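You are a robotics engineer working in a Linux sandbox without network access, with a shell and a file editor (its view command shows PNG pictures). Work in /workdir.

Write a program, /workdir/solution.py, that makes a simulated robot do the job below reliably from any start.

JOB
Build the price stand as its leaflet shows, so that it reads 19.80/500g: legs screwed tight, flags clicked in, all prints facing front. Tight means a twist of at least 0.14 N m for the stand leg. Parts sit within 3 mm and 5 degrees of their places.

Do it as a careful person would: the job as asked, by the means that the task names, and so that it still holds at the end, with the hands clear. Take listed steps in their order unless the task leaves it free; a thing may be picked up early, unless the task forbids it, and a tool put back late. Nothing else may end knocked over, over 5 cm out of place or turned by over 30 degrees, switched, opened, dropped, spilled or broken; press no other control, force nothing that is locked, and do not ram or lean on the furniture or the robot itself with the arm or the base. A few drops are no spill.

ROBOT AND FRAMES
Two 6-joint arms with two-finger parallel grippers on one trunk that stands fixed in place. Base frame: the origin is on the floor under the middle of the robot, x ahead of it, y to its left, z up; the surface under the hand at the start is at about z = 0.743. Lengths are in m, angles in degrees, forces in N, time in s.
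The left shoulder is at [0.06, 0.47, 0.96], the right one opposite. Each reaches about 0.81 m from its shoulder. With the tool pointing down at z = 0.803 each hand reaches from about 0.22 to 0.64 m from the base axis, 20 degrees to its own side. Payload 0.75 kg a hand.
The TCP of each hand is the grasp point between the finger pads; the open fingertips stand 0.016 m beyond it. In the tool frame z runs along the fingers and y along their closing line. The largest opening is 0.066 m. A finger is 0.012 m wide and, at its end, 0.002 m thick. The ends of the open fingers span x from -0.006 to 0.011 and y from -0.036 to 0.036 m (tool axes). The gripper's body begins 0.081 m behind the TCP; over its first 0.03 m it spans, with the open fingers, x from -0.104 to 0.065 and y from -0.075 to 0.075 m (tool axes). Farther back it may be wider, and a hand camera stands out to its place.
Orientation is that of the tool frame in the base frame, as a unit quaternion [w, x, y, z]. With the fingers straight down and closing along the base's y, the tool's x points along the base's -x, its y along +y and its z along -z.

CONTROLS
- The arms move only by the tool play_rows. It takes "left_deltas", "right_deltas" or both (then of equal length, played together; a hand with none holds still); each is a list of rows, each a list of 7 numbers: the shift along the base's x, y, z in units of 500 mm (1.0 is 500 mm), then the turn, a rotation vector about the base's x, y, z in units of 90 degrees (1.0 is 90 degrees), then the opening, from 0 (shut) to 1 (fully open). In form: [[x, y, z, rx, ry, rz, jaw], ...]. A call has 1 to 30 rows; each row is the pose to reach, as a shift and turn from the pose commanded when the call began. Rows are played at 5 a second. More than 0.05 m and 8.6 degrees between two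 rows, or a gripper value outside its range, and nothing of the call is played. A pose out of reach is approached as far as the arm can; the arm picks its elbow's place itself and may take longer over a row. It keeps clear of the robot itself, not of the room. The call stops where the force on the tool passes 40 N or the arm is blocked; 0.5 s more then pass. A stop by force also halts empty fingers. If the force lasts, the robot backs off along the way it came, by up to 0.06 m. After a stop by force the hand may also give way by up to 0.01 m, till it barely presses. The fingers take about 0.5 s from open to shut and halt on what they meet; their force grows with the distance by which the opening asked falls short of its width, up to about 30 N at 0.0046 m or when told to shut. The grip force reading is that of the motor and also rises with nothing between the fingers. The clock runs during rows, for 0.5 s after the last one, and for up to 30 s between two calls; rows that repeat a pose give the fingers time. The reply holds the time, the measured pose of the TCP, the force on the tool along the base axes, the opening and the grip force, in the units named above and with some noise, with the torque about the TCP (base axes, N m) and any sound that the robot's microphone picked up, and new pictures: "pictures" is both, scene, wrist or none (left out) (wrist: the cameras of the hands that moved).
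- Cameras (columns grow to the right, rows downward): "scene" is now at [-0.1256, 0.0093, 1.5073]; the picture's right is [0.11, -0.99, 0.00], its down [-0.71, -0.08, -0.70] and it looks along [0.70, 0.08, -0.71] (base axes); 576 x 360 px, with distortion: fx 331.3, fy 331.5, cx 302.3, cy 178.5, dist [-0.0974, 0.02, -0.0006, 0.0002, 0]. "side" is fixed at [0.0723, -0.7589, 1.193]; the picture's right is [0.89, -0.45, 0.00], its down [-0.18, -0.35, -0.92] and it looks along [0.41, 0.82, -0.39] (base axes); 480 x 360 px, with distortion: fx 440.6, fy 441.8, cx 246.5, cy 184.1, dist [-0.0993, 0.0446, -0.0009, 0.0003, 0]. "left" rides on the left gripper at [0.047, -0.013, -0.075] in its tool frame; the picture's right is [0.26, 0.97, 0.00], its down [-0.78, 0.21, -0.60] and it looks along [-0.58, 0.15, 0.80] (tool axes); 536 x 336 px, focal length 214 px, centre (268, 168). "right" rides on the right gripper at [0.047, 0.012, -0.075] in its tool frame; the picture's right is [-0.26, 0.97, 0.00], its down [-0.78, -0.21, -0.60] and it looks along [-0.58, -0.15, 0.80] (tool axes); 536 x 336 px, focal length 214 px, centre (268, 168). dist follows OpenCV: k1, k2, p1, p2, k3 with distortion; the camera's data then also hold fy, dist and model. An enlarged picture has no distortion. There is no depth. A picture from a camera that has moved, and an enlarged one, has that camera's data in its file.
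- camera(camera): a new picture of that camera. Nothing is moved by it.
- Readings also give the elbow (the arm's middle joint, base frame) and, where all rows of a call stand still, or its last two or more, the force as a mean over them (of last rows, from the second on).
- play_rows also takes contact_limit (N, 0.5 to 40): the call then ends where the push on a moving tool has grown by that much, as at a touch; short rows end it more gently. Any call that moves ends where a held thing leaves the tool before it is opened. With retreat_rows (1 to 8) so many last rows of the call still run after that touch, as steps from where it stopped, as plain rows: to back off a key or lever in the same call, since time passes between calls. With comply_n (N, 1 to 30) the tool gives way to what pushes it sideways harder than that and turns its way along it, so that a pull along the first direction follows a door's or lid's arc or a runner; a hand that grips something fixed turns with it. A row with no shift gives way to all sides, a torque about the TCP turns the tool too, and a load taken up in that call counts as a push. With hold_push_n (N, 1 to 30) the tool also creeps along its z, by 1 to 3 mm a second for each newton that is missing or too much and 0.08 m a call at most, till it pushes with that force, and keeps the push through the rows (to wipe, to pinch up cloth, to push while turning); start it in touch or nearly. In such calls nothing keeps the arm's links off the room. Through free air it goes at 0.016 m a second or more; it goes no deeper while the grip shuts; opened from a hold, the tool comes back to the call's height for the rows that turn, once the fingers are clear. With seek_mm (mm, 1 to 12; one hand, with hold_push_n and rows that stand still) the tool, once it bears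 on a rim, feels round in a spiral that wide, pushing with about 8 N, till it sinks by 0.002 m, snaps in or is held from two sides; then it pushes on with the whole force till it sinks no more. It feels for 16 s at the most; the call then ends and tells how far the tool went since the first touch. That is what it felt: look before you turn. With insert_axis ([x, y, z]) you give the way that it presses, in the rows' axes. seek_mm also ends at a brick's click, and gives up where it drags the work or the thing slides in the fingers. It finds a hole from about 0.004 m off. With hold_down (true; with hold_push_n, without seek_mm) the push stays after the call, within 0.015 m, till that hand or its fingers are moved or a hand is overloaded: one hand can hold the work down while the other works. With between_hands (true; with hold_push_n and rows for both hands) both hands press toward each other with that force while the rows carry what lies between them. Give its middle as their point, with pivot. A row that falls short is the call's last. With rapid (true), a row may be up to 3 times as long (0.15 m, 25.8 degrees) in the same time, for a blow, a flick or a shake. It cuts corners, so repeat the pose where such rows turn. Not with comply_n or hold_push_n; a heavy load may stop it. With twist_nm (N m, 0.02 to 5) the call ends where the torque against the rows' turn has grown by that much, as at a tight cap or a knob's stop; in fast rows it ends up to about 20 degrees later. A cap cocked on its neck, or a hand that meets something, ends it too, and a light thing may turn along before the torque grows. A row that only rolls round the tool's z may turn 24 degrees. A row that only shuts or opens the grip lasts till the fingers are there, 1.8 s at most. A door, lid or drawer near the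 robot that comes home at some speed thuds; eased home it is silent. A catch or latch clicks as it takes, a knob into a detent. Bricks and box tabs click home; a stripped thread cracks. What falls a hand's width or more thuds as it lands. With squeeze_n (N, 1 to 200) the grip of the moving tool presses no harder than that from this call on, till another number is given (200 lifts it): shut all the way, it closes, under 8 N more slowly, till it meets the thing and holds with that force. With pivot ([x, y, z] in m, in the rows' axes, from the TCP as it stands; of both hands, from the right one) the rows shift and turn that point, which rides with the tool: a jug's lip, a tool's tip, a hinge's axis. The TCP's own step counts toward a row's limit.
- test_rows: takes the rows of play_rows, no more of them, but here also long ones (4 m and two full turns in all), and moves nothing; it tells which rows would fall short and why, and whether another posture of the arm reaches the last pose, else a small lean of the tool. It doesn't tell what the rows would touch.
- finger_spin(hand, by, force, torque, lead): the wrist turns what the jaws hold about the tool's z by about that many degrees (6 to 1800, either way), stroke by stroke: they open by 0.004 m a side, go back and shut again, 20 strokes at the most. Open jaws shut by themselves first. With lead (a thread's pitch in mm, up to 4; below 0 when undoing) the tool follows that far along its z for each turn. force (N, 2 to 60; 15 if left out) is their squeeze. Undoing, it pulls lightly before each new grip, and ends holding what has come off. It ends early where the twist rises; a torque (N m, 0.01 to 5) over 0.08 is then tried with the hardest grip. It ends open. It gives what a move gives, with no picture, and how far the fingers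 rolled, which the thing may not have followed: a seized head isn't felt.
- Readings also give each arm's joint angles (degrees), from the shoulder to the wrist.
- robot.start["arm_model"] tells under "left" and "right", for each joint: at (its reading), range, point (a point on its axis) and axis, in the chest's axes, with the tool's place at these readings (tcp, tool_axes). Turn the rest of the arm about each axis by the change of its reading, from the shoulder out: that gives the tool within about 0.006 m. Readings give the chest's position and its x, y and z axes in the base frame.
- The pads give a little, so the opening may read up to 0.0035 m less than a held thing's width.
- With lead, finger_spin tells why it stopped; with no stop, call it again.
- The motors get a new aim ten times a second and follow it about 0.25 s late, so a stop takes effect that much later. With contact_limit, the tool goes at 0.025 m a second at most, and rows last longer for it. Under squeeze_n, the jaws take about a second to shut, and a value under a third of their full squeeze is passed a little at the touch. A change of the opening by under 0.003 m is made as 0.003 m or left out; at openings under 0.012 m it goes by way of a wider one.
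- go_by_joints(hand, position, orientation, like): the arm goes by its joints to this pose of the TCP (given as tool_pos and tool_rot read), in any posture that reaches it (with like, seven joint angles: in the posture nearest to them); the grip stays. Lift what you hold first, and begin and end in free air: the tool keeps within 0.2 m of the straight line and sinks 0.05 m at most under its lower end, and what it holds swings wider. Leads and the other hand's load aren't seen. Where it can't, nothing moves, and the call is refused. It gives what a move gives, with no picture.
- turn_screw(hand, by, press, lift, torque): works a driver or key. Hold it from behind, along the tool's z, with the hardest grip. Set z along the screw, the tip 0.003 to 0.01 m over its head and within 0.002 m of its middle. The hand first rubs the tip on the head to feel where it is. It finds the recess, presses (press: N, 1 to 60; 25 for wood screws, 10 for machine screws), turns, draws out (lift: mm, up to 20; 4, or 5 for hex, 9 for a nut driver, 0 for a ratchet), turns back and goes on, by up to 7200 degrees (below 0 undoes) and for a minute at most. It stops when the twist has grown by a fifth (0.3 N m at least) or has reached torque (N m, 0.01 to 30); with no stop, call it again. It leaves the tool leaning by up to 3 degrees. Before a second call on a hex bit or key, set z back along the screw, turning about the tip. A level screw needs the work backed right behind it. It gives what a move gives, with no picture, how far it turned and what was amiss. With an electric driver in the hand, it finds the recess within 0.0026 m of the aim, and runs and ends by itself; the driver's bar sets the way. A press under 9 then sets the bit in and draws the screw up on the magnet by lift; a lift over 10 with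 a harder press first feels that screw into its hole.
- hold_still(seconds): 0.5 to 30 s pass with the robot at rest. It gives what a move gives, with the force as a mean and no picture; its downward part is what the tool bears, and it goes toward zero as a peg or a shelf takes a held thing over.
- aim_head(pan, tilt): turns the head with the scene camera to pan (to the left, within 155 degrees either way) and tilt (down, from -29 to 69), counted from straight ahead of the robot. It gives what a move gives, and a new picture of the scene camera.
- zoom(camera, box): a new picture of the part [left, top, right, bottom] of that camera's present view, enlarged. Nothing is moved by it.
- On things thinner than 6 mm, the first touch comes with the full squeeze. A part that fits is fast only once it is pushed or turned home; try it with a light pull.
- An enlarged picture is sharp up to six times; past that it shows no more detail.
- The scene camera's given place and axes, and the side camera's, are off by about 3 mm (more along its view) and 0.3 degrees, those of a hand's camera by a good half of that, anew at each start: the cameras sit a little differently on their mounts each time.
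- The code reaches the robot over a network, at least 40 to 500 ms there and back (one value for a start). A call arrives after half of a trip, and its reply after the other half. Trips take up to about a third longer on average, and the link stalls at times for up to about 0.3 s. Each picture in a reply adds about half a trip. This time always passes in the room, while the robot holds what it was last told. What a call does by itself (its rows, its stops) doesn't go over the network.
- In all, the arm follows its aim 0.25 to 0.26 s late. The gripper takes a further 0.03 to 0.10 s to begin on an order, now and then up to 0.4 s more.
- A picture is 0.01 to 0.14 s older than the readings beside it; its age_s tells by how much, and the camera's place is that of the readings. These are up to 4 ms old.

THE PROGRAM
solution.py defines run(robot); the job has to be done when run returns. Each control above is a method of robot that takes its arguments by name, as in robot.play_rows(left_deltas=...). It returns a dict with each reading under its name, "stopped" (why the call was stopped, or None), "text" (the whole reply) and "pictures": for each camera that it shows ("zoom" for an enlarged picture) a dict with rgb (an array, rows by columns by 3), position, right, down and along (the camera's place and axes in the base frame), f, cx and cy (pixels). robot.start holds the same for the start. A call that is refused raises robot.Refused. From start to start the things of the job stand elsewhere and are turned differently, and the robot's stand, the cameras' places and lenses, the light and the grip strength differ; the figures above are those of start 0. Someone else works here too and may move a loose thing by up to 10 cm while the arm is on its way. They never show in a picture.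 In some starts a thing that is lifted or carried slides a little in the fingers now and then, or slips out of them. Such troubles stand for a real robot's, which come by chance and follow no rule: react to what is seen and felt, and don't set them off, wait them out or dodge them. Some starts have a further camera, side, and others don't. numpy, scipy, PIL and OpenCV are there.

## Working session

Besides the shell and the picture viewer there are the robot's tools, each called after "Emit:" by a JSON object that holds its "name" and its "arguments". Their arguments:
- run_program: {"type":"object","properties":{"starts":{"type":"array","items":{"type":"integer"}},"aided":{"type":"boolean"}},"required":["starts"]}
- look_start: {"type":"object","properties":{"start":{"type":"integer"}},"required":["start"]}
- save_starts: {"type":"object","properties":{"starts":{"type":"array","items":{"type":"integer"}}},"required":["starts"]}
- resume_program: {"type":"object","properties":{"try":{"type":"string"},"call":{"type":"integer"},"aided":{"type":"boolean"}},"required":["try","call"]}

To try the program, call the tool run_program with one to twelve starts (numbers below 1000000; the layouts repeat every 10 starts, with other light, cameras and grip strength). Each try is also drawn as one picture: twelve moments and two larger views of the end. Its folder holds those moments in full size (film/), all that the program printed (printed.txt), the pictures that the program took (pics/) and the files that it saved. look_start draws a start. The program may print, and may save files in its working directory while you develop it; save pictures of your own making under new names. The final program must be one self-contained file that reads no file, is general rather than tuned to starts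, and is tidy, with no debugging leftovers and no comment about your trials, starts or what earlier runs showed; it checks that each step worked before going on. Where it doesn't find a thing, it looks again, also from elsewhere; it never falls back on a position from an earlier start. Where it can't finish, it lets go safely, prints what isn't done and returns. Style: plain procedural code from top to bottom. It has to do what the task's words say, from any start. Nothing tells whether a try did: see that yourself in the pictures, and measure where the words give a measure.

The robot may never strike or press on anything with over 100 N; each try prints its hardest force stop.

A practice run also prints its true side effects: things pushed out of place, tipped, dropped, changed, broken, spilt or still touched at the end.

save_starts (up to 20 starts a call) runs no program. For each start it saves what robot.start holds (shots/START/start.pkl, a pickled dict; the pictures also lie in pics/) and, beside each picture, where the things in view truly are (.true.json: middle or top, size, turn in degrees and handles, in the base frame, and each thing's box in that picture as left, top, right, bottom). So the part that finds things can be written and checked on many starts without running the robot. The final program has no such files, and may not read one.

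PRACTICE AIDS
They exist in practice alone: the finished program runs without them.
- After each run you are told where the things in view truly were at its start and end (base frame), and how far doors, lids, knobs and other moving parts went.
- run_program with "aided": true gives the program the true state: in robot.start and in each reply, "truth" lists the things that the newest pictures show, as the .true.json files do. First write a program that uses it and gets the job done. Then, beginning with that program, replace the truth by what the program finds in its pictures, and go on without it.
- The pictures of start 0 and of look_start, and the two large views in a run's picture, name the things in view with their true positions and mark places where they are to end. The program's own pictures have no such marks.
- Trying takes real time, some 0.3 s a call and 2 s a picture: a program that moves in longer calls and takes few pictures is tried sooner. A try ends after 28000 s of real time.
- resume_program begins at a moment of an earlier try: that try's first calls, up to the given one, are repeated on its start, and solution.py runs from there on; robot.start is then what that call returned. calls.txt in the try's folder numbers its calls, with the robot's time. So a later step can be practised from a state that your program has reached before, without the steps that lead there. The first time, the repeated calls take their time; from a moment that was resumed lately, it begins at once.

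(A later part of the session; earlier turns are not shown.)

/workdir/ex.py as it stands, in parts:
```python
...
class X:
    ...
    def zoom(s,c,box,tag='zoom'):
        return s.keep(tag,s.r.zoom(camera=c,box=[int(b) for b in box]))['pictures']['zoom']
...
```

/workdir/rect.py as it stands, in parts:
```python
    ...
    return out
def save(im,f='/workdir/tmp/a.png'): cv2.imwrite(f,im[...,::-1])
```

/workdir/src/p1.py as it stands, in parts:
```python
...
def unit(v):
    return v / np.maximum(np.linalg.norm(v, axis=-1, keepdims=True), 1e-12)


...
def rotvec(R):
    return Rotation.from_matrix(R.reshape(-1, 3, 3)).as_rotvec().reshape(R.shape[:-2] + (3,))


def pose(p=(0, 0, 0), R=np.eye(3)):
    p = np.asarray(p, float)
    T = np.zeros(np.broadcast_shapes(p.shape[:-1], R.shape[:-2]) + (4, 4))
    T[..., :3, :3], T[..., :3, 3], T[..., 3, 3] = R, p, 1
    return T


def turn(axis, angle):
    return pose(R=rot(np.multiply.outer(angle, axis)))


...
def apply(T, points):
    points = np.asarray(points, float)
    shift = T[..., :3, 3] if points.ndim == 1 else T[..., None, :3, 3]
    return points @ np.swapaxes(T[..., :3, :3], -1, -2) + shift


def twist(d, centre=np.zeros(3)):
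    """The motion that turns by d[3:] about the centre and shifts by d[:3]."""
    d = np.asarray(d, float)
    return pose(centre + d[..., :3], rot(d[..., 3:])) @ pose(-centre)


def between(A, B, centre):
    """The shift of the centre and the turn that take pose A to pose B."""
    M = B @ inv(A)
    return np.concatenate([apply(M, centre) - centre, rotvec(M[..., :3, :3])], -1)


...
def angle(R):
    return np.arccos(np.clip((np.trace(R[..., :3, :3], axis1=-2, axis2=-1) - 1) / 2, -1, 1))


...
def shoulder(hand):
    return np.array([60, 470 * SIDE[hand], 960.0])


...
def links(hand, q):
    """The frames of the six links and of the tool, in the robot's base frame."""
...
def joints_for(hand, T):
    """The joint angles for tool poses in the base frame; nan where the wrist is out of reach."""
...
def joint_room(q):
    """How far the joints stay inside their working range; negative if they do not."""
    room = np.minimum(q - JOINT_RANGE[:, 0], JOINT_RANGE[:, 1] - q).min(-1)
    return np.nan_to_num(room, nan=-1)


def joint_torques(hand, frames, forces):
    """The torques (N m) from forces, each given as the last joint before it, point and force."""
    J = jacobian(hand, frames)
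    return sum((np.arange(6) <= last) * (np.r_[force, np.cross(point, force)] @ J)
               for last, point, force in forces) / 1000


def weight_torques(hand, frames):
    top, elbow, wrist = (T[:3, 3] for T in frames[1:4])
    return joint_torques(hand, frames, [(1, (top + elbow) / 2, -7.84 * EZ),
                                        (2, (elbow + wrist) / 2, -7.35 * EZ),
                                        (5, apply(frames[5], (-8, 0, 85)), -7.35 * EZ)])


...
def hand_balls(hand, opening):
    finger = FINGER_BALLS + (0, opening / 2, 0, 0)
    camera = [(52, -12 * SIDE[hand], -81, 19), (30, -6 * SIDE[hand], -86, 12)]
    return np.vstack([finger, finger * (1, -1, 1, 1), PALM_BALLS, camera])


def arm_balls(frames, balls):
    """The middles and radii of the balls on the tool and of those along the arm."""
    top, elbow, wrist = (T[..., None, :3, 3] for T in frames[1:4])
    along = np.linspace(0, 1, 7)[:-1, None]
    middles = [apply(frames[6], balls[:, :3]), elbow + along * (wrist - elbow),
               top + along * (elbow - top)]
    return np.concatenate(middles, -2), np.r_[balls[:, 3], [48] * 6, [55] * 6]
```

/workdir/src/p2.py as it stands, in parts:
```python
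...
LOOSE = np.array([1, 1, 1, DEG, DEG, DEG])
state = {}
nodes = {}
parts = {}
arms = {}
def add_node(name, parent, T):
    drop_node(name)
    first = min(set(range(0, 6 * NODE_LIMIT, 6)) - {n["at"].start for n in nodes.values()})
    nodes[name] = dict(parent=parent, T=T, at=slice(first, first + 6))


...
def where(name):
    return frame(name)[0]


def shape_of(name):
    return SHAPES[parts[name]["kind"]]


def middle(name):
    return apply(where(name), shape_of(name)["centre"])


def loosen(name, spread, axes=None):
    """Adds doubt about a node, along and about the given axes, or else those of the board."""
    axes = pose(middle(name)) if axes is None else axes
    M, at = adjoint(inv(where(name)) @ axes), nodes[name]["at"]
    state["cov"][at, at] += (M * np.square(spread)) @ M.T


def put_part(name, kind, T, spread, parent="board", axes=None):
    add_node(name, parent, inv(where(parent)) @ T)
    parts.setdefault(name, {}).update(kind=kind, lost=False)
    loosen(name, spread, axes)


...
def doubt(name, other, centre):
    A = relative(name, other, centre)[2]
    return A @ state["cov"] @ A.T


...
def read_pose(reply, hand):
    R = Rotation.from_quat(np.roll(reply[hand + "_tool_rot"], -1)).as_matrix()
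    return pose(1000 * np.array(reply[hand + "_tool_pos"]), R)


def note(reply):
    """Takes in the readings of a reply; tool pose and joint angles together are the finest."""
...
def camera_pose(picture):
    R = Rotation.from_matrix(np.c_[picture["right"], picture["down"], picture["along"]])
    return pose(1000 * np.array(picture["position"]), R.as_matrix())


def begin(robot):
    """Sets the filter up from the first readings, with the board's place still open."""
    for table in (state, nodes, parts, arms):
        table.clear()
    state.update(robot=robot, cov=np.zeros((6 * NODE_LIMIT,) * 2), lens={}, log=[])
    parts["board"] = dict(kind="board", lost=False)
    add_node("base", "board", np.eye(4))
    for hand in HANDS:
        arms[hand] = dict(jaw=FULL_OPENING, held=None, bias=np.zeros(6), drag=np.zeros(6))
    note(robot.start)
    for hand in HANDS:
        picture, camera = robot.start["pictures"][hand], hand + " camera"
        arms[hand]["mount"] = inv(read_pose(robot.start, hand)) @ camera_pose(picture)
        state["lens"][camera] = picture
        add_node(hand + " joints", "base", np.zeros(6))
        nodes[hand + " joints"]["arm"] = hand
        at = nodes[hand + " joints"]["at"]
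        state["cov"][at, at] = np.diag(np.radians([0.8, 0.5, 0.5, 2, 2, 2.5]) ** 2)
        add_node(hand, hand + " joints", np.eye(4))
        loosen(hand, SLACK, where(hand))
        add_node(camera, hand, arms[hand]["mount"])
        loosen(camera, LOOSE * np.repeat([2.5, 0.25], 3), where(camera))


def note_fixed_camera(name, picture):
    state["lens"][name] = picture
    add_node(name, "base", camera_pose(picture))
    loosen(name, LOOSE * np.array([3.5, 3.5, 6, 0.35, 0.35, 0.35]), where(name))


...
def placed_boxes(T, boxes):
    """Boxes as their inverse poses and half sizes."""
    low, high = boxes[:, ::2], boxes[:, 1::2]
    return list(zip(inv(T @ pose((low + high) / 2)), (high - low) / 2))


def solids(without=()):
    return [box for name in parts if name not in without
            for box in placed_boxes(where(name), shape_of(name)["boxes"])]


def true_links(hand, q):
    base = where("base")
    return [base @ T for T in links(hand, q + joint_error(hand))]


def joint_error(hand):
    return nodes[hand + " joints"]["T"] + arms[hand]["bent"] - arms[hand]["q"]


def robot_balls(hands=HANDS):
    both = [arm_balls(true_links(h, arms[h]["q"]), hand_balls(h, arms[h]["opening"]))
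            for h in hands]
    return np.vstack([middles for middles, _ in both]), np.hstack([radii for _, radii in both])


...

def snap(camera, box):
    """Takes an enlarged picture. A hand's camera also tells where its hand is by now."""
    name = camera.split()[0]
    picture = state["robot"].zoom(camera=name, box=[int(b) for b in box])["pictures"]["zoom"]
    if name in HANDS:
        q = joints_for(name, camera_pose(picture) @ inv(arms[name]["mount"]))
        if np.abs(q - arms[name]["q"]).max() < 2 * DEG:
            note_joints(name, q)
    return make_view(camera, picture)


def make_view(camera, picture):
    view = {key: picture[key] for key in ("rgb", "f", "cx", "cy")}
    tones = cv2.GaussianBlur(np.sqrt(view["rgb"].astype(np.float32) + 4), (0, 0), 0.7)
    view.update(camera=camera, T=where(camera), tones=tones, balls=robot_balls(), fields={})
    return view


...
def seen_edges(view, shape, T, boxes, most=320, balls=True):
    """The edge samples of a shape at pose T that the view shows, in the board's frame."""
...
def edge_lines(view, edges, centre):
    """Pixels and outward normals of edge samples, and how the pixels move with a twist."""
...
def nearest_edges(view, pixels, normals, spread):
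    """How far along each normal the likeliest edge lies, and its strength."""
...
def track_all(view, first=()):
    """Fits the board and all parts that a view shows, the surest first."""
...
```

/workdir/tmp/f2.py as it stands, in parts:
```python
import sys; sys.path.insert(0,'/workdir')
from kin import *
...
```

```bash
cd /workdir && python3 - <<'E'
s=open('src/p2.py').read()
a=s.index('def snap('); b=s.index('def make_view')
s=s[:a]+'''def snap(camera, box):
    reply = state["robot"].zoom(camera=camera.split()[0], box=[int(b) for b in box])
    return make_view(camera, reply["pictures"]["zoom"])


'''+s[b:]
s=s.replace('''        arms[hand]["mount"] = inv(read_pose(robot.start, hand)) @ camera_pose(picture)
''','').replace('add_node(camera, hand, arms[hand]["mount"])','add_node(camera, hand, inv(read_pose(robot.start, hand)) @ camera_pose(picture))')
open('src/p2.py','w').write(s)
E
cat > src/p3.py <<'E'


# ---------------------------------------------------------------------------- room and reach

def gaps(middles, radii, boxes):
    """For each set of balls, its least distance from the boxes, up to 30 mm."""
    points = middles.reshape(-1, 3)
    radius = np.tile(radii, len(middles))
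    low, high = (points.T - radius - 30).copy(), (points.T + radius + 30).copy()
    least = np.full(len(points), 30.0)
    outer = low.min(1), high.max(1)
    for T, half in boxes:
        centre, reach = -T[:3, 3] @ T[:3, :3], half @ np.abs(T[:3, :3])
        a, b = centre - reach, centre + reach
        if (a < outer[1]).all() and (b > outer[0]).all():
            k = np.flatnonzero((low[2] < b[2]) & (low[1] < b[1]) & (high[1] > a[1])
                               & (low[0] < b[0]) & (high[0] > a[0]))
            beyond = np.maximum(np.abs(apply(T, points[k])) - half, 0)
            least[k] = np.minimum(least[k], np.sqrt((beyond ** 2).sum(1)) - radius[k])
    return least.reshape(len(middles), -1).min(1)


def obstacles(without=()):
    return solids(without) + placed_boxes(np.eye(4), SURROUNDINGS)


def part_balls(shape):
    """Balls that cover a shape, for carrying it."""
    balls = []
    for box in shape["boxes"]:
        low, high = box[::2], box[1::2]
        r = max((high - low).min() / 2, (high - low).max() / 30)
        grid = [np.linspace(a + r, b - r, int((b - a) / (1.6 * r)) + 1) if b - a > 2.1 * r
                else [(a + b) / 2] for a, b in zip(low, high)]
        balls += [(x, y, z, 1.2 * r) for x in grid[0] for y in grid[1] for z in grid[2]]
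    return np.array(balls)


def tool_balls(hand, opening, load=None):
    """The balls of a hand with a margin round its body, and those of what it carries."""
    balls = hand_balls(hand, opening)
    balls[:, 3] += np.clip((-balls[:, 2] - 20) / 20, 0, 3)
    if load:
        carried = part_balls(shape_of(load))
        carried[:, :3] = apply(nodes[load]["T"], carried[:, :3])
        balls = np.vstack([balls, carried])
    return balls


def clearance(hand, q, balls, boxes, other_arm=True):
    middles, radii = arm_balls(true_links(hand, q), balls)
    least = gaps(middles, radii, boxes)
    if other_arm:
        others, sizes = robot_balls([OTHER[hand]])
        big, near = radii > 5, sizes > 5
        near &= (np.abs(others - middles.mean((0, 1))) < np.ptp(middles, axis=(0, 1)) + 150).all(1)
        for other, size in zip(others[near], sizes[near]):
            apart = np.linalg.norm(middles[:, big] - other, axis=2) - radii[big] - size - 10
            least = np.minimum(least, apart.min(1))
    return least


def joints_at(hand, T):
    """The joint readings at which the hand truly has this pose."""
    return joints_for(hand, inv(where("base")) @ T) - joint_error(hand)


def tool_at(hand, q):
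    return true_links(hand, q)[6]


def stretch(hand, a, b, balls, boxes):
    """Postures along a straight way in joint space, with their travel and clearance."""
    count = int(np.abs(b - a) @ (600, 600, 450, 220, 260, 120) / 7) + 2
    q = np.linspace(a, b, count)
    T = links(hand, q)[6]
    corners = apply(T, [(0, 0, 30), (-100, 0, -110), (0, 70, -85), (0, -70, -85)])
    travel = np.r_[0, np.cumsum(np.linalg.norm(np.diff(corners, axis=0), axis=2).max(1))]
    return q, travel, clearance(hand, q, balls, boxes)


def route(hand, goal, balls, boxes):
    """A free way to a posture, straight or by way of higher postures; None if there is none."""
    start = arms[hand]["q"]
    ends = clearance(hand, np.array([start, goal]), balls, boxes)

    def free(a, b, first=30, last=30):
        q, travel, room = stretch(hand, a, b, balls, boxes)
        need = np.minimum(first - 1.5 + 0.1 * travel, last - 1.5 + 0.1 * (travel[-1] - travel))
        return (q, room) if (room >= np.minimum(need, 14)).all() else None

    def above(q, count):
        T = tool_at(hand, q)
        inward = unit((apply(where("base"), shoulder(hand)) - T[:3, 3]) * (1, 1, 0))
        height = np.linspace(15, 230, count)[:, None]
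        shifts = height * (EZ + inward * rng.uniform(0, 1, (count, 1)) ** 2
                           + rng.normal(0, 0.25, (count, 3)) * (1, 1, 0))
        postures = joints_at(hand, pose(shifts) @ T)
        return postures[joint_room(postures) > -3 * DEG]

    direct = free(start, goal, *ends)
    if direct:
        return [direct]
    for count in (12, 40):
        outs = [(start, None)] + [(q, free(start, q, first=ends[0])) for q in above(start, count)]
        ins = [(goal, None)] + [(q, free(q, goal, last=ends[1])) for q in above(goal, count)]
        outs, ins = ([way for k, way in enumerate(ways) if k == 0 or way[1]] for ways in (outs, ins))
        pairs = [(np.abs(a[0] - start)[:3].sum() + np.abs(b[0] - goal)[:3].sum(), i, j)
                 for i, a in enumerate(outs) for j, b in enumerate(ins) if i or j]
        pairs.sort()
        for _, i, j in pairs[::1 + len(pairs) // 60]:
            across = free(outs[i][0], ins[j][0], 30 if i else ends[0], 30 if j else ends[1])
            if across:
                return [way for way in (outs[i][1], across, ins[j][1]) if way]
    return None


# ---------------------------------------------------------------------------- moving
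# The servos are soft and have friction, so each command leads its posture by the expected
# sag and drag, and a move ends with the command where the joints do not creep.

SAG = np.array([0, -0.162, -0.15, -0.7, -0.05, -1.8]) * DEG
DRAG = np.array([0.15, 0.2, 0.25, 0.12, 0.1, 0.1]) * DEG
LOAD_DRAG = np.array([0, 0.085, 0.03, 0, 0, 0]) * DEG
STIFFNESS = np.array([43, 265, 227, 10, 37, 10.4])


def command_for(hand, q, direction=0.0, force=np.zeros(3)):
    """The commanded tool pose that holds a posture, drags it along or pushes with a force."""
    arm, frames = arms[hand], links(hand, q)
    torque = weight_torques(hand, frames)
    push = joint_torques(hand, frames, [(5, frames[6][:3, 3], force @ where("base")[:3, :3])])
    drag = DRAG + LOAD_DRAG * np.abs(torque) + arm["drag"]
    return links(hand, q + SAG * torque + arm["bias"] + direction * drag + push / STIFFNESS)[6]


def take_command(hand):
    """Sets the command anew after a call that has moved it by itself."""
    T = command_for(hand, arms[hand]["q"])
    arms[hand]["command"] = T
    note(state["robot"].go_by_joints(
        hand=hand, position=list(T[:3, 3] / 1000),
        orientation=list(np.roll(Rotation.from_matrix(T[:3, :3]).as_quat(), 1))))


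def send(hand, commands, **options):
    """Plays commanded poses as rows. Returns why the robot stopped, or None."""
    arm = arms[hand]
    while commands:
        rows, last = [], arm["command"]
        while commands and len(rows) < 30 and angle(inv(arm["command"]) @ last) < 150 * DEG:
            d = between(last, commands[0], last[:3, 3])
            part = max(np.linalg.norm(d[:3]) / 48, np.linalg.norm(d[3:]) / (8.3 * DEG))
            last = commands.pop(0) if part <= 1 else twist(d / np.ceil(part), last[:3, 3]) @ last
            d = between(arm["command"], last, arm["command"][:3, 3])
            rows.append([*map(float, d / np.repeat([500, 90 * DEG], 3)), arm["jaw"] / FULL_OPENING])
        reply = note(state["robot"].play_rows(**{hand + "_deltas": rows}, pictures="none", **options))
        arm["command"] = last
        if reply["stopped"]:
            take_command(hand)
            return reply["stopped"]
    return None


def follow(hand, postures, learn=True):
    """Goes through postures, one a row, and comes to rest in the last."""
    arm = arms[hand]
    steps = np.diff(np.vstack([arm["q"], postures]), axis=0)
    directions = np.clip(steps / (0.05 * DEG), -1, 1)
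    commands = [command_for(hand, q, d) for q, d in zip(postures, directions)]
    stopped = send(hand, commands + [commands[-1]] * 2 + [command_for(hand, postures[-1])])
    if learn and not stopped:
        miss = np.clip(postures[-1] - arm["q"], -0.6 * DEG, 0.6 * DEG)
        miss *= np.abs(steps[-3:].sum(0)) > 0.6 * DEG
        arm["bias"] += 0.3 * miss
        arm["drag"] += 0.15 * miss * directions[-1]
    return stopped


def travel(hand, T, without=()):
    """Moves a hand to a pose by a free way, slowly where room is scarce."""
    arm, goal = arms[hand], joints_at(hand, T)
    if joint_room(goal) < -3 * DEG:
        return False
    balls = tool_balls(hand, arm["opening"] if arm["held"] else arm["jaw"], arm["held"])
    ways = route(hand, goal, balls, obstacles((arm["held"], *without)))
    if ways is None:
        return False
    postures = []
    for q, room in ways:
        T = links(hand, q)[6]
        shift = np.linalg.norm(np.diff(T[:, :3, 3], axis=0), axis=1)
        pace = np.clip(room[1:] * 1.5 - 3, 8, 42)
        rows = np.r_[0, np.cumsum(np.maximum(shift / pace, angle(inv(T[:-1]) @ T[1:]) / (7 * DEG)))]
        part = np.interp(np.linspace(0, rows[-1], int(rows[-1]) + 2)[1:], rows, np.linspace(0, 1, len(q)))
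        postures += list(q[0] + part[:, None] * (q[-1] - q[0]))
    return follow(hand, np.array(postures)) is None


def straight(hand, T, pace=6.0):
    """The postures along a straight line from the hand's true pose to another; None if too far."""
    here = where(hand)
    d = between(here, T, here[:3, 3])
    count = int(max(np.linalg.norm(d[:3]) / pace, np.linalg.norm(d[3:]) / (pace * 0.8 * DEG))) + 1
    way = twist(np.linspace(0, d, count + 1)[1:], here[:3, 3]) @ here
    postures = joints_at(hand, way @ inv(nodes[hand]["T"]))
    return postures if (joint_room(postures) > -4 * DEG).all() else None


def slide(hand, T, pace=6.0, learn=True):
    postures = straight(hand, T, pace)
    return postures is not None and follow(hand, postures, learn) is None


def set_jaw(hand, opening, **options):
    arms[hand]["jaw"] = float(np.clip(opening, 0, FULL_OPENING))
    return send(hand, [arms[hand]["command"]] * 3, **options)


def park(hand):
    """Takes a hand to its own side, out of the other's way and of the head's view."""
    spot = where("base") @ pose((270, 430 * SIDE[hand], 1090)) @ turn(EY, 180 * DEG)
    return np.linalg.norm(where(hand)[:3, 3] - spot[:3, 3]) < 20 or travel(hand, spot)
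E
cat > src/p4.py <<'E'


# ---------------------------------------------------------------------------- choosing grasps

LIFT, BACK_OFF, FINGER_GAP = 35.0, 45.0, 4.5


def grasp_table(kind):
    """All grasps of a kind of part, as tool poses in its frame with their width and cost."""
    if kind.startswith("tile"):
        width = float(kind[4:])
        grips = [(EX, 10, (0, 0, 18), 2, 0), (EX, 10, (0, 0, 0), 4, 2),
                 (EY, width, (0, 0, 17), 3, 0.3), (EY, width, (0, 0, 17), 0, 0.8),
                 (EY, width, (0, 0, 0), 3, 0.6), (EY, width, (0, 0, 0), 0, 1.1),
                 (EZ, 56, (0, 0, 0), 3, 1.5), (EZ, 56, (0, 0, 0), 0, 2)]
    elif kind == "leg":
        grips = [(EY, 18, (0, 0, 35), 5, 0)]
    elif kind == "rail":
        grips = [(EX, 38, (0, y, 24), 3, abs(y) / 6) for y in (0, -15, 15, -30, 30)]
    elif kind == "card":
        spots = [(0, 111)] + [(s * y, z) for s in (-1, 1)
                              for y, z in ((25, 111), (50, 111), (80, 111), (80, 80))]
        grips = [(EX, 5, (0, y, z), 2, abs(y) / 30) for y, z in spots]
    else:
        grips = [(EX, 5, (0, 0, 118), 5, 0)]
    poses, widths, costs = [], [], []
    for axis, width, point, depth, cost in grips:
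        for z in rot(np.outer(np.arange(0, 360, 10) * DEG, axis)) @ np.roll(axis, 1):
            for y in (axis, -axis):
                R = np.c_[np.cross(y, z), y, z]
                poses.append(pose(point + depth * z - R @ FINGERTIP, R))
                widths.append(width)
                costs.append(cost)
    poses = np.array(poses)
    own = placed_boxes(np.eye(4), SHAPES[kind]["boxes"])
    keep = gaps(apply(poses, PALM_BALLS[:, :3]), PALM_BALLS[:, 3], own) > 4
    return dict(T=poses[keep], width=np.array(widths)[keep], cost=np.array(costs)[keep])


GRASPS = {kind: grasp_table(kind) for kind in SHAPES if kind not in ("board", "foot")}


def alike(kind, T):
    """The poses that make no difference to a part's job: a leg may be turned about its axis."""
    if kind != "leg":
        return T[None]
    level = np.arctan2(-T[2, 0], T[2, 1]) + np.pi / 2 if abs(T[2, 2]) < 0.7 else 0
    return T @ turn(EZ, level + np.arange(0, 360, 15 if abs(T[2, 2]) > 0.7 else 180) * DEG)


def stance_costs(hand, T, widths, boxes):
    """What it costs to come to these tool poses open and to rise from them; inf if it cannot."""
    cost = np.full(len(T), np.inf)
    k = np.flatnonzero(T[:, 2, 2] < 0.2)
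    if len(k) == 0:
        return cost
    q = joints_at(hand, np.stack([T[k], T[k] @ up(-BACK_OFF / 3), T[k] @ up(-BACK_OFF),
                                  up(LIFT) @ T[k]]))
    room = joint_room(q).min(0)
    smooth = np.nan_to_num(np.ptp(q, axis=0).max(1), nan=9) < 40 * DEG
    k, q, room = k[(room > 0) & smooth], q[:, (room > 0) & smooth], room[(room > 0) & smooth]
    for width in np.unique(widths[k]):
        balls = tool_balls(hand, min(width + 2 * FINGER_GAP, FULL_OPENING))
        i = np.flatnonzero(widths[k] == width)
        gap = np.full(len(i), 30.0)
        for stage in q:
            if len(i):
                gap = np.minimum(gap, clearance(hand, stage[i], balls, boxes, False))
                i, gap = i[gap > 0.3], gap[gap > 0.3]
        tilt = np.arccos(np.clip(-T[k[i], 2, 2], -1, 1))
        cost[k[i]] = (3 * np.maximum(1 - gap / 7, 0) ** 2 + (tilt / (70 * DEG)) ** 2
                      + 1.5 * np.maximum(1 - room[i] / (20 * DEG), 0) ** 2)
    return cost


def grasp_costs(kind, T, boxes, wanted=None, skews=(0,)):
    """Cost and tool pose of each hand's grasps of a part at pose T. A skewed grasp meets the
    part at an angle, and the part swings square as it is lifted."""
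    table, skews = GRASPS[kind], np.array(skews)
    leans = twist(np.outer(skews * DEG, np.r_[0, 0, 0, EX]), FINGERTIP - 4 * EZ)
    cost = np.full((2, len(table["T"])), np.inf)
    tools, squares = np.zeros((2,) + cost.shape + (4, 4))
    for h, hand in enumerate(HANDS):
        k = np.arange(cost.shape[1]) if wanted is None else np.flatnonzero(wanted[h])
        if len(k):
            square = alike(kind, T)[None] @ table["T"][k, None]
            options = (square[:, :, None] @ leans).reshape(len(k), -1, 4, 4)
            widths = np.repeat(table["width"][k], options.shape[1])
            costs = stance_costs(hand, options.reshape(-1, 4, 4), widths, boxes)
            costs = (costs.reshape(len(k), -1, len(skews)) + np.abs(skews) / 5).reshape(len(k), -1)
            best, each = costs.argmin(1), np.arange(len(k))
            cost[h, k] = costs[each, best] + table["cost"][k] / 2
            tools[h, k], squares[h, k] = options[each, best], square[each, best // len(skews)]
    return cost, tools, squares


def resting_poses(kind):
    """The ways a part can be set down on the origin."""
    if kind.startswith("tile"):
        ways = [(up(28), 30), (up(5) @ turn(EY, 90 * DEG), 45), (up(5) @ turn(EY, -90 * DEG), 45)]
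    elif kind == "leg":
        ways = [(np.eye(4), 360), (pose((-30, 0, 13.9)) @ turn(EY, 96.6 * DEG), 45)]
    elif kind == "rail":
        ways = [(np.eye(4), 15)]
    else:
        ways = []
    return [turn(EZ, a * DEG) @ T for T, step in ways for a in range(0, 360, step)]


def set_down_places(name, boxes):
    """Poses on the free part of the board where a part can wait to be gripped anew."""
    kind, raised = parts[name]["kind"], [b for b in boxes if (inv(b[0])[2, 3] + b[1].max() > 1)]
    raised = [(T, half) for T, half in raised if -T[:3, 3] @ T[:3, 2] + half @ np.abs(T[:3, 2]) > 1]
    grid = np.array([(x, y, 6.0) for x in range(-135, 121, 15) for y in range(-170, 171, 10)])
    free = np.minimum(gaps(grid[:, None], np.array([25.0]), raised) + 25, 48)
    spots = []
    for k in np.argsort(-free + 0.03 * grid[:, 0]):
        if free[k] > 24 and all(np.linalg.norm(grid[k] - spot) > 65 for spot in spots):
            spots.append(grid[k])
    poses = np.array([pose(spot * (1, 1, 0)) @ T for spot in spots[:12] for T in resting_poses(kind)])
    if len(poses) == 0:
        return []
    balls = part_balls(SHAPES[kind])
    middles = apply(poses, balls[:, :3])
    return list(poses[(gaps(middles, balls[:, 3], raised) > 6)
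                      & (middles[:, :, 0].min(1) > (-230 if kind == "rail" else -153))])


def plan(name, goal, barred=()):
    """The first step of the cheapest way to bring a part to its goal, with at most three
    set-downs: hand, grasp and the pose to put it in. None if there is no way."""
    kind, boxes = parts[name]["kind"], obstacles([name])
    skews = {"leg": (0,), "rail": (0, -10, 10, -18, 18), "card": (0, -7, 7, -14, 14)}.get(kind, (0, -10, 10))
    taking, tools, squares = grasp_costs(kind, where(name), boxes, skews=skews)
    for hand, tool in barred:
        h = HANDS.index(hand)
        taking[h] += 6 * (angle(inv(tool) @ tools[h]) < 25 * DEG)
    giving = 2 * grasp_costs(kind, goal, boxes)[0]
    total, target = taking + giving, [goal] * taking.size
    if total.min() > 9:
        places = set_down_places(name, boxes)
        wanted = np.isfinite(taking) | np.isfinite(giving)
        costs = [grasp_costs(kind, T, boxes, wanted)[0] for T in places]
        onward = np.array([5 + (cost + giving).min() for cost in costs])
        if places and min(total.min(), (np.min(costs + taking, (1, 2)) + onward).min()) > 20:
            costs = [grasp_costs(kind, T, boxes)[0] for T in places]
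            for _ in range(2):
                via = np.min(costs + onward[:, None, None], 0)
                onward = np.minimum(onward, 5 + np.min(costs + via, (1, 2)))
        for T, cost, rest in zip(places, costs, onward):
            better = taking + cost + rest < total
            total = np.where(better, taking + cost + rest, total)
            target = [T if b else old for b, old in zip(better.ravel(), target)]
    if not np.isfinite(total.min()):
        return None
    h, k = np.unravel_index(total.argmin(), total.shape)
    return dict(hand=HANDS[h], grasp=k, tool=tools[h, k], square=squares[h, k], cost=total.min(),
                width=GRASPS[kind]["width"][k], target=target[total.argmin()],
                final=target[total.argmin()] is goal)
E
cat > build.sh <<'E'
#!/bin/bash
cd /workdir && cat src/p[0-9].py > sol.py
E
chmod +x build.sh && ./build.sh && cat > dev.py <<'E'
"""dev helpers: truth, drawing"""
import sys, json, glob, pickle, time
sys.path.insert(0,'/workdir')
import numpy as np, cv2
import sol
from sol import *
np.set_printoptions(precision=2,suppress=True,linewidth=200)
NAMES={'tile rail':('rail','rail'),'yuan tile':('yuan','tile30'),'number one tile':('one','tile30'),'number nine tile':('nine','tile30'),'point tile':('point','tile16'),
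 'number eight tile':('eight','tile30'),'number zero tile':('zero','tile30'),'weight tile':('weight','tile44'),'red name card':('card','card'),'orange star flag':('star','star'),
 'green round flag':('round','round'),'number five tile':('five','tile30'),'number three tile':('three','tile30'),'number seven tile':('seven','tile30'),'stand foot':('foot','foot')}
def truth_things(s):
    seen={}
    for f in glob.glob(f'/workdir/shots/{s%10}/pics/*.true.json')+glob.glob(f'/workdir/shots/{s%10+10}/pics/*.true.json'):
        for t in json.load(open(f))['things']:
            n=t['name']
            if n=='stand leg': n='leg L' if t['centre'][1]>[x for x in (-0.01,-0.01,0.04,-0.01,0.09,-0.11,-0.01,-0.04,0.09,0.09)][s%10] else 'leg R'
            seen[n]=t
    return seen
def truth_board(s):
    c=truth_things(s)['red name card']['centre']; return np.array([c[0]*1000-140,c[1]*1000,751])
def truth_parts(s):
    """approximate poses in board frame (lying/leaning orientation only approximate)"""
    th=truth_things(s); o=truth_board(s); out={}
    for n,t in th.items():
        if n not in NAMES and not n.startswith('leg'): continue
        name,kind=NAMES.get(n,(n,'leg')); c=np.array(t['centre'])*1000-o
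        R=turn(EZ,(t['yaw']+90)*DEG)
        if t['tilt']>5: R=R@turn(EY,t['tilt']*DEG)
        out[name]=(kind,pose(c)@R@pose(-SHAPES[kind]['centre']))
    for name,kind,T in (('foot','foot',pose((-25,0,0))),('seven','tile30',pose((116,225,29))),('three','tile30',pose((-58,225,29))),('five','tile30',pose((-116,-225,29)))):
        out.setdefault(name,(kind,T))
    return out
def save(im,f='/workdir/tmp/a.png'): cv2.imwrite(f,np.ascontiguousarray(im[...,::-1]))
def overlay(view,sc=2,names=None):
    im=cv2.resize((255*(view['rgb']/255.)**0.7).astype(np.uint8),None,fx=sc,fy=sc,interpolation=cv2.INTER_CUBIC)
    for n in names or parts:
        e=seen_edges(view,shape_of(n),where(n),solids([n]),most=900)
        if len(e)<3: continue
        px,nr,_=edge_lines(view,e,np.zeros(3)); r,st=nearest_edges(view,px,nr,1.2)
        for p,a in zip(px,r):
            x,y=((p+0.5)*sc).astype(int); im[max(y-1,0):y+1,max(x-1,0):x+1]=(0,255,0) if abs(a)<1.2 else (255,0,255)
    return im
def grid(ims,cols):
    h=max(i.shape[0] for i in ims); w=max(i.shape[1] for i in ims); ims=[np.pad(i,((0,h-i.shape[0]),(0,w-i.shape[1]),(0,0))) for i in ims]
    while len(ims)%cols: ims.append(ims[0]*0)
    return np.vstack([np.hstack(ims[i:i+cols]) for i in range(0,len(ims),cols)])
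def six(T): return np.r_[T[:3,3],rotvec(T[:3,:3])/DEG]
def sd(name,other='board',centre=None): return np.sqrt(np.diag(doubt(name,other,middle(name) if centre is None else centre)))/LOOSE
class Fake:
    def __init__(s,start): s.start=start
def setup_truth(s,start=None,robot=None,spread=1.0):
    start=start or pickle.load(open(f'/workdir/shots/{s}/start.pkl','rb')); begin(robot or Fake(start))
    nodes['base']['T']=pose(-truth_board(s)); loosen('base',np.array([3,3,2,.05*DEG,.05*DEG,.5*DEG]),np.eye(4))
    for n,(k,T) in truth_parts(s).items(): put_part(n,k,T,LOOSE*spread)
E
cat > tmp/t1.py <<'E'
from dev import *
L=pickle.load(open('runs/005_start10/log.pkl','rb'))
st=pickle.load(open('shots/10/start.pkl','rb')); setup_truth(10,st)
ims=[]; first=True; t0=time.time(); n=0
for tag,d in L:
    if 'left_tool_pos' in d: note(d)
    for c,p in d['pics'].items():
        if tag=='scene' or c=='scene':
            if c=='scene' or 'dist' in p: continue
            if first: note_fixed_camera('scene',p); first=False
            cam='scene'
        elif tag.startswith('cal'): cam=tag.split('_')[1]+' camera'
        else: continue
        v=make_view(cam,p); f=track_all(v); n+=1
        if n<12 or n%12==0: print(tag,' '.join('%s %.2f/%d'%(k,x['support'],x['surprise']) for k,x in f.items()))
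        if n in (1,3,5,6,20,90): ims.append(overlay(v,1.5))
print(n,time.time()-t0)
for h in HANDS: print(h,nodes[h+' joints']['T']/DEG,six(nodes[h+' camera']['T']))
print(six(where('base')))
for k in parts:
    if k!='board': print(k,six(where(k)),sd(k))
save(grid(ims,2))
E
export OMP_NUM_THREADS=1 PYTHONPATH=/workdir; python3 tmp/t1.py
```

```text
Traceback (most recent call last):
  File "/workdir/tmp/t1.py", line 1, in <module>
    from dev import *
  File "/workdir/dev.py", line 4, in <module>
    import numpy as np, cv2
ModuleNotFoundError: No module named 'cv2'
```

```bash
cd /workdir && echo $PYTHONPATH; cat > py <<'E'
#!/bin/bash
export OMP_NUM_THREADS=1 OPENBLAS_NUM_THREADS=1 PYTHONPATH=/workdir:$PYTHONPATH; cd /workdir; ./build.sh; exec python3 "$@"
E
chmod +x py; ./py tmp/t1.py
```

```text
scene board 0.95/0 rail 0.96/0 foot 1.00/0 card 0.90/0 star 0.85/0 round 0.90/0 leg L 0.73/1 weight 0.91/0 one 0.88/0 eight 0.96/0 three 1.00/0 seven 0.75/0
scene board 0.90/0 rail 0.96/0 foot 1.00/0 card 0.90/0 star 0.90/0 round 0.93/0 leg R 0.90/0 yuan 0.98/0 nine 0.86/3 five 0.96/0 point 0.88/0
scene board 0.93/0 rail 0.99/0 foot 1.00/0 star 0.84/0 round 0.88/0 leg L 0.78/5 weight 0.85/0 one 0.98/0 three 0.99/0 seven 0.77/0
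scene board 0.94/0 rail 0.97/0 foot 1.00/0 star 0.85/0 round 0.90/0 leg R 0.93/0 one 0.97/0 nine 0.86/0 five 0.93/0
cal_right board 0.94/0 rail 0.94/0 card 0.69/1 yuan 0.95/0 nine 1.00/1 five 1.00/0
calz_right board 0.97/0 rail 1.00/1 yuan 1.00/0 nine 0.97/4 five 0.98/0
cal_right board 0.95/0 rail 0.97/0 card 0.78/0 leg R 0.91/0 yuan 0.98/0 nine 0.95/0 five 1.00/0 point 0.95/0
calz_right board 0.97/0 rail 0.98/0 leg R 0.88/0 yuan 0.97/1 nine 1.00/0 five 0.96/0 point 0.88/2
cal_right board 0.92/1 rail 0.99/0 foot 1.00/0 card 0.77/0 leg R 0.89/0 nine 1.00/0 five 1.00/0
calz_right board 0.96/0 rail 0.98/0 foot 0.98/0 leg R 0.87/0 nine 0.94/0 five 1.00/0
cal_right board 0.98/1 leg R 0.91/0 yuan 1.00/0 nine 0.88/0 five 1.00/0 point 0.94/1
calz_right board 0.99/0 leg R 0.79/0 nine 1.00/2 five 1.00/1
calz_right board 0.99/0 rail 0.99/0 foot 0.99/0 card 0.81/1 star 0.88/1 round 0.90/2 weight 1.00/0 eight 0.97/0 seven 0.98/0
calz_right board 0.98/0 rail 0.95/0 foot 0.83/0 yuan 1.00/0 point 0.98/0
calz_right board 0.94/0 foot 0.99/1 round 0.81/1 leg R 0.83/0 nine 0.94/0 five 0.92/1
calz_right board 0.94/0 rail 0.99/1 foot 0.94/0 leg R 0.94/0 five 0.96/0
calz_right board 1.00/0 rail 1.00/3 foot 0.97/4 star 0.81/0 round 0.70/0 leg R 0.82/0 one 0.95/2
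calz_left board 0.98/0 rail 1.00/0 foot 0.90/1 star 0.69/0 leg L 0.70/1 weight 0.91/0 three 1.00/0
calz_left board 0.94/1 rail 1.00/0 leg L 0.88/5 weight 1.00/0 eight 0.83/3 three 0.99/0 seven 0.91/0
calz_left board 0.98/0 rail 0.93/1 foot 0.61/0 card 0.98/0 point 0.93/1
calz_left board 0.98/0 foot 0.99/0 star 0.84/0 leg L 0.79/0 one 1.00/2
calz_left board 0.96/0 rail 1.00/0 foot 0.96/0 star 0.65/0 leg L 0.81/0 one 0.91/0 eight 1.00/0 three 0.97/0 seven 0.88/0
calz_left board 0.92/0 rail 0.91/1 foot 0.91/0 leg L 0.91/3 weight 1.00/1 three 0.96/4
148 12.874695301055908
left [ 0.72  0.44  0.19 -1.17 -1.71 -3.09] [ 49.4  -12.98 -78.47 -31.38 -24.14  72.48]
right [ 0.58  0.33  0.27 -2.35 -0.63  1.09] [ 48.27  13.82 -78.01 -25.56 -33.27 100.9 ]
[-454.98   10.92 -750.07    0.04   -0.17    0.23]
rail [80.4   0.18 -0.12  0.02 -0.29  0.01] [0.05 0.05 0.08 0.04 0.13 0.02]
yuan [ 201.98 -173.2    -3.01  -15.77   88.69   14.05] [0.11 0.06 0.13 0.22 0.16 0.11]
one [-146.03   -6.05   28.43   -0.09    0.15  -93.37] [0.04 0.04 0.08 0.06 0.07 0.1 ]
nine [ -72.95 -289.01   19.26   -0.93   -1.12  -43.83] [0.12 0.24 0.22 0.29 0.21 0.47]
point [ 116.31 -224.83   28.56   -0.28   -0.08    6.64] [0.19 0.24 0.22 0.3  0.28 0.89]
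eight [144.45 146.22  28.17   0.4   -0.17 -83.46] [0.06 0.04 0.09 0.07 0.09 0.1 ]
zero [170.15 -54.53  20.01   0.42   0.38 -17.43] [0.13 0.26 0.28 0.44 0.29 0.36]
weight [  0.27 225.38  28.78   0.05  -0.02  -0.1 ] [0.06 0.05 0.08 0.1  0.11 0.06]
card [140.91  -0.91   0.63  -0.19  -0.12  -0.03] [0.13 0.18 0.22 0.09 0.11 0.05]
leg L [-96.69 168.17  13.41  79.26  69.72 -73.  ] [0.13 0.08 0.21 0.29 1.24 0.22]
leg R [ -99.94 -155.25    0.34   -0.01    0.12   -0.01] [0.04 0.04 0.08 0.06 0.05 1.  ]
star [-124.9    59.98   16.52   -0.06    0.01   -0.13] [0.04 0.04 0.06 0.03 0.03 0.05]
round [-124.84  -60.19   16.54   -0.12   -0.02    0.28] [0.04 0.05 0.07 0.04 0.03 0.06]
five [-115.96 -225.37   28.96   -0.04    0.16    0.07] [0.07 0.09 0.11 0.18 0.13 0.1 ]
three [-57.85 225.32  29.06   0.08   0.06  -0.19] [0.08 0.09 0.14 0.18 0.14 0.15]
foot [-24.83  -0.03   0.5   -0.09   0.22  -0.02] [0.03 0.03 0.05 0.02 0.06 0.01]
seven [116.39 225.37  29.11   0.4   -1.51  -1.11] [0.16 0.1  0.19 0.18 0.28 0.32]
```

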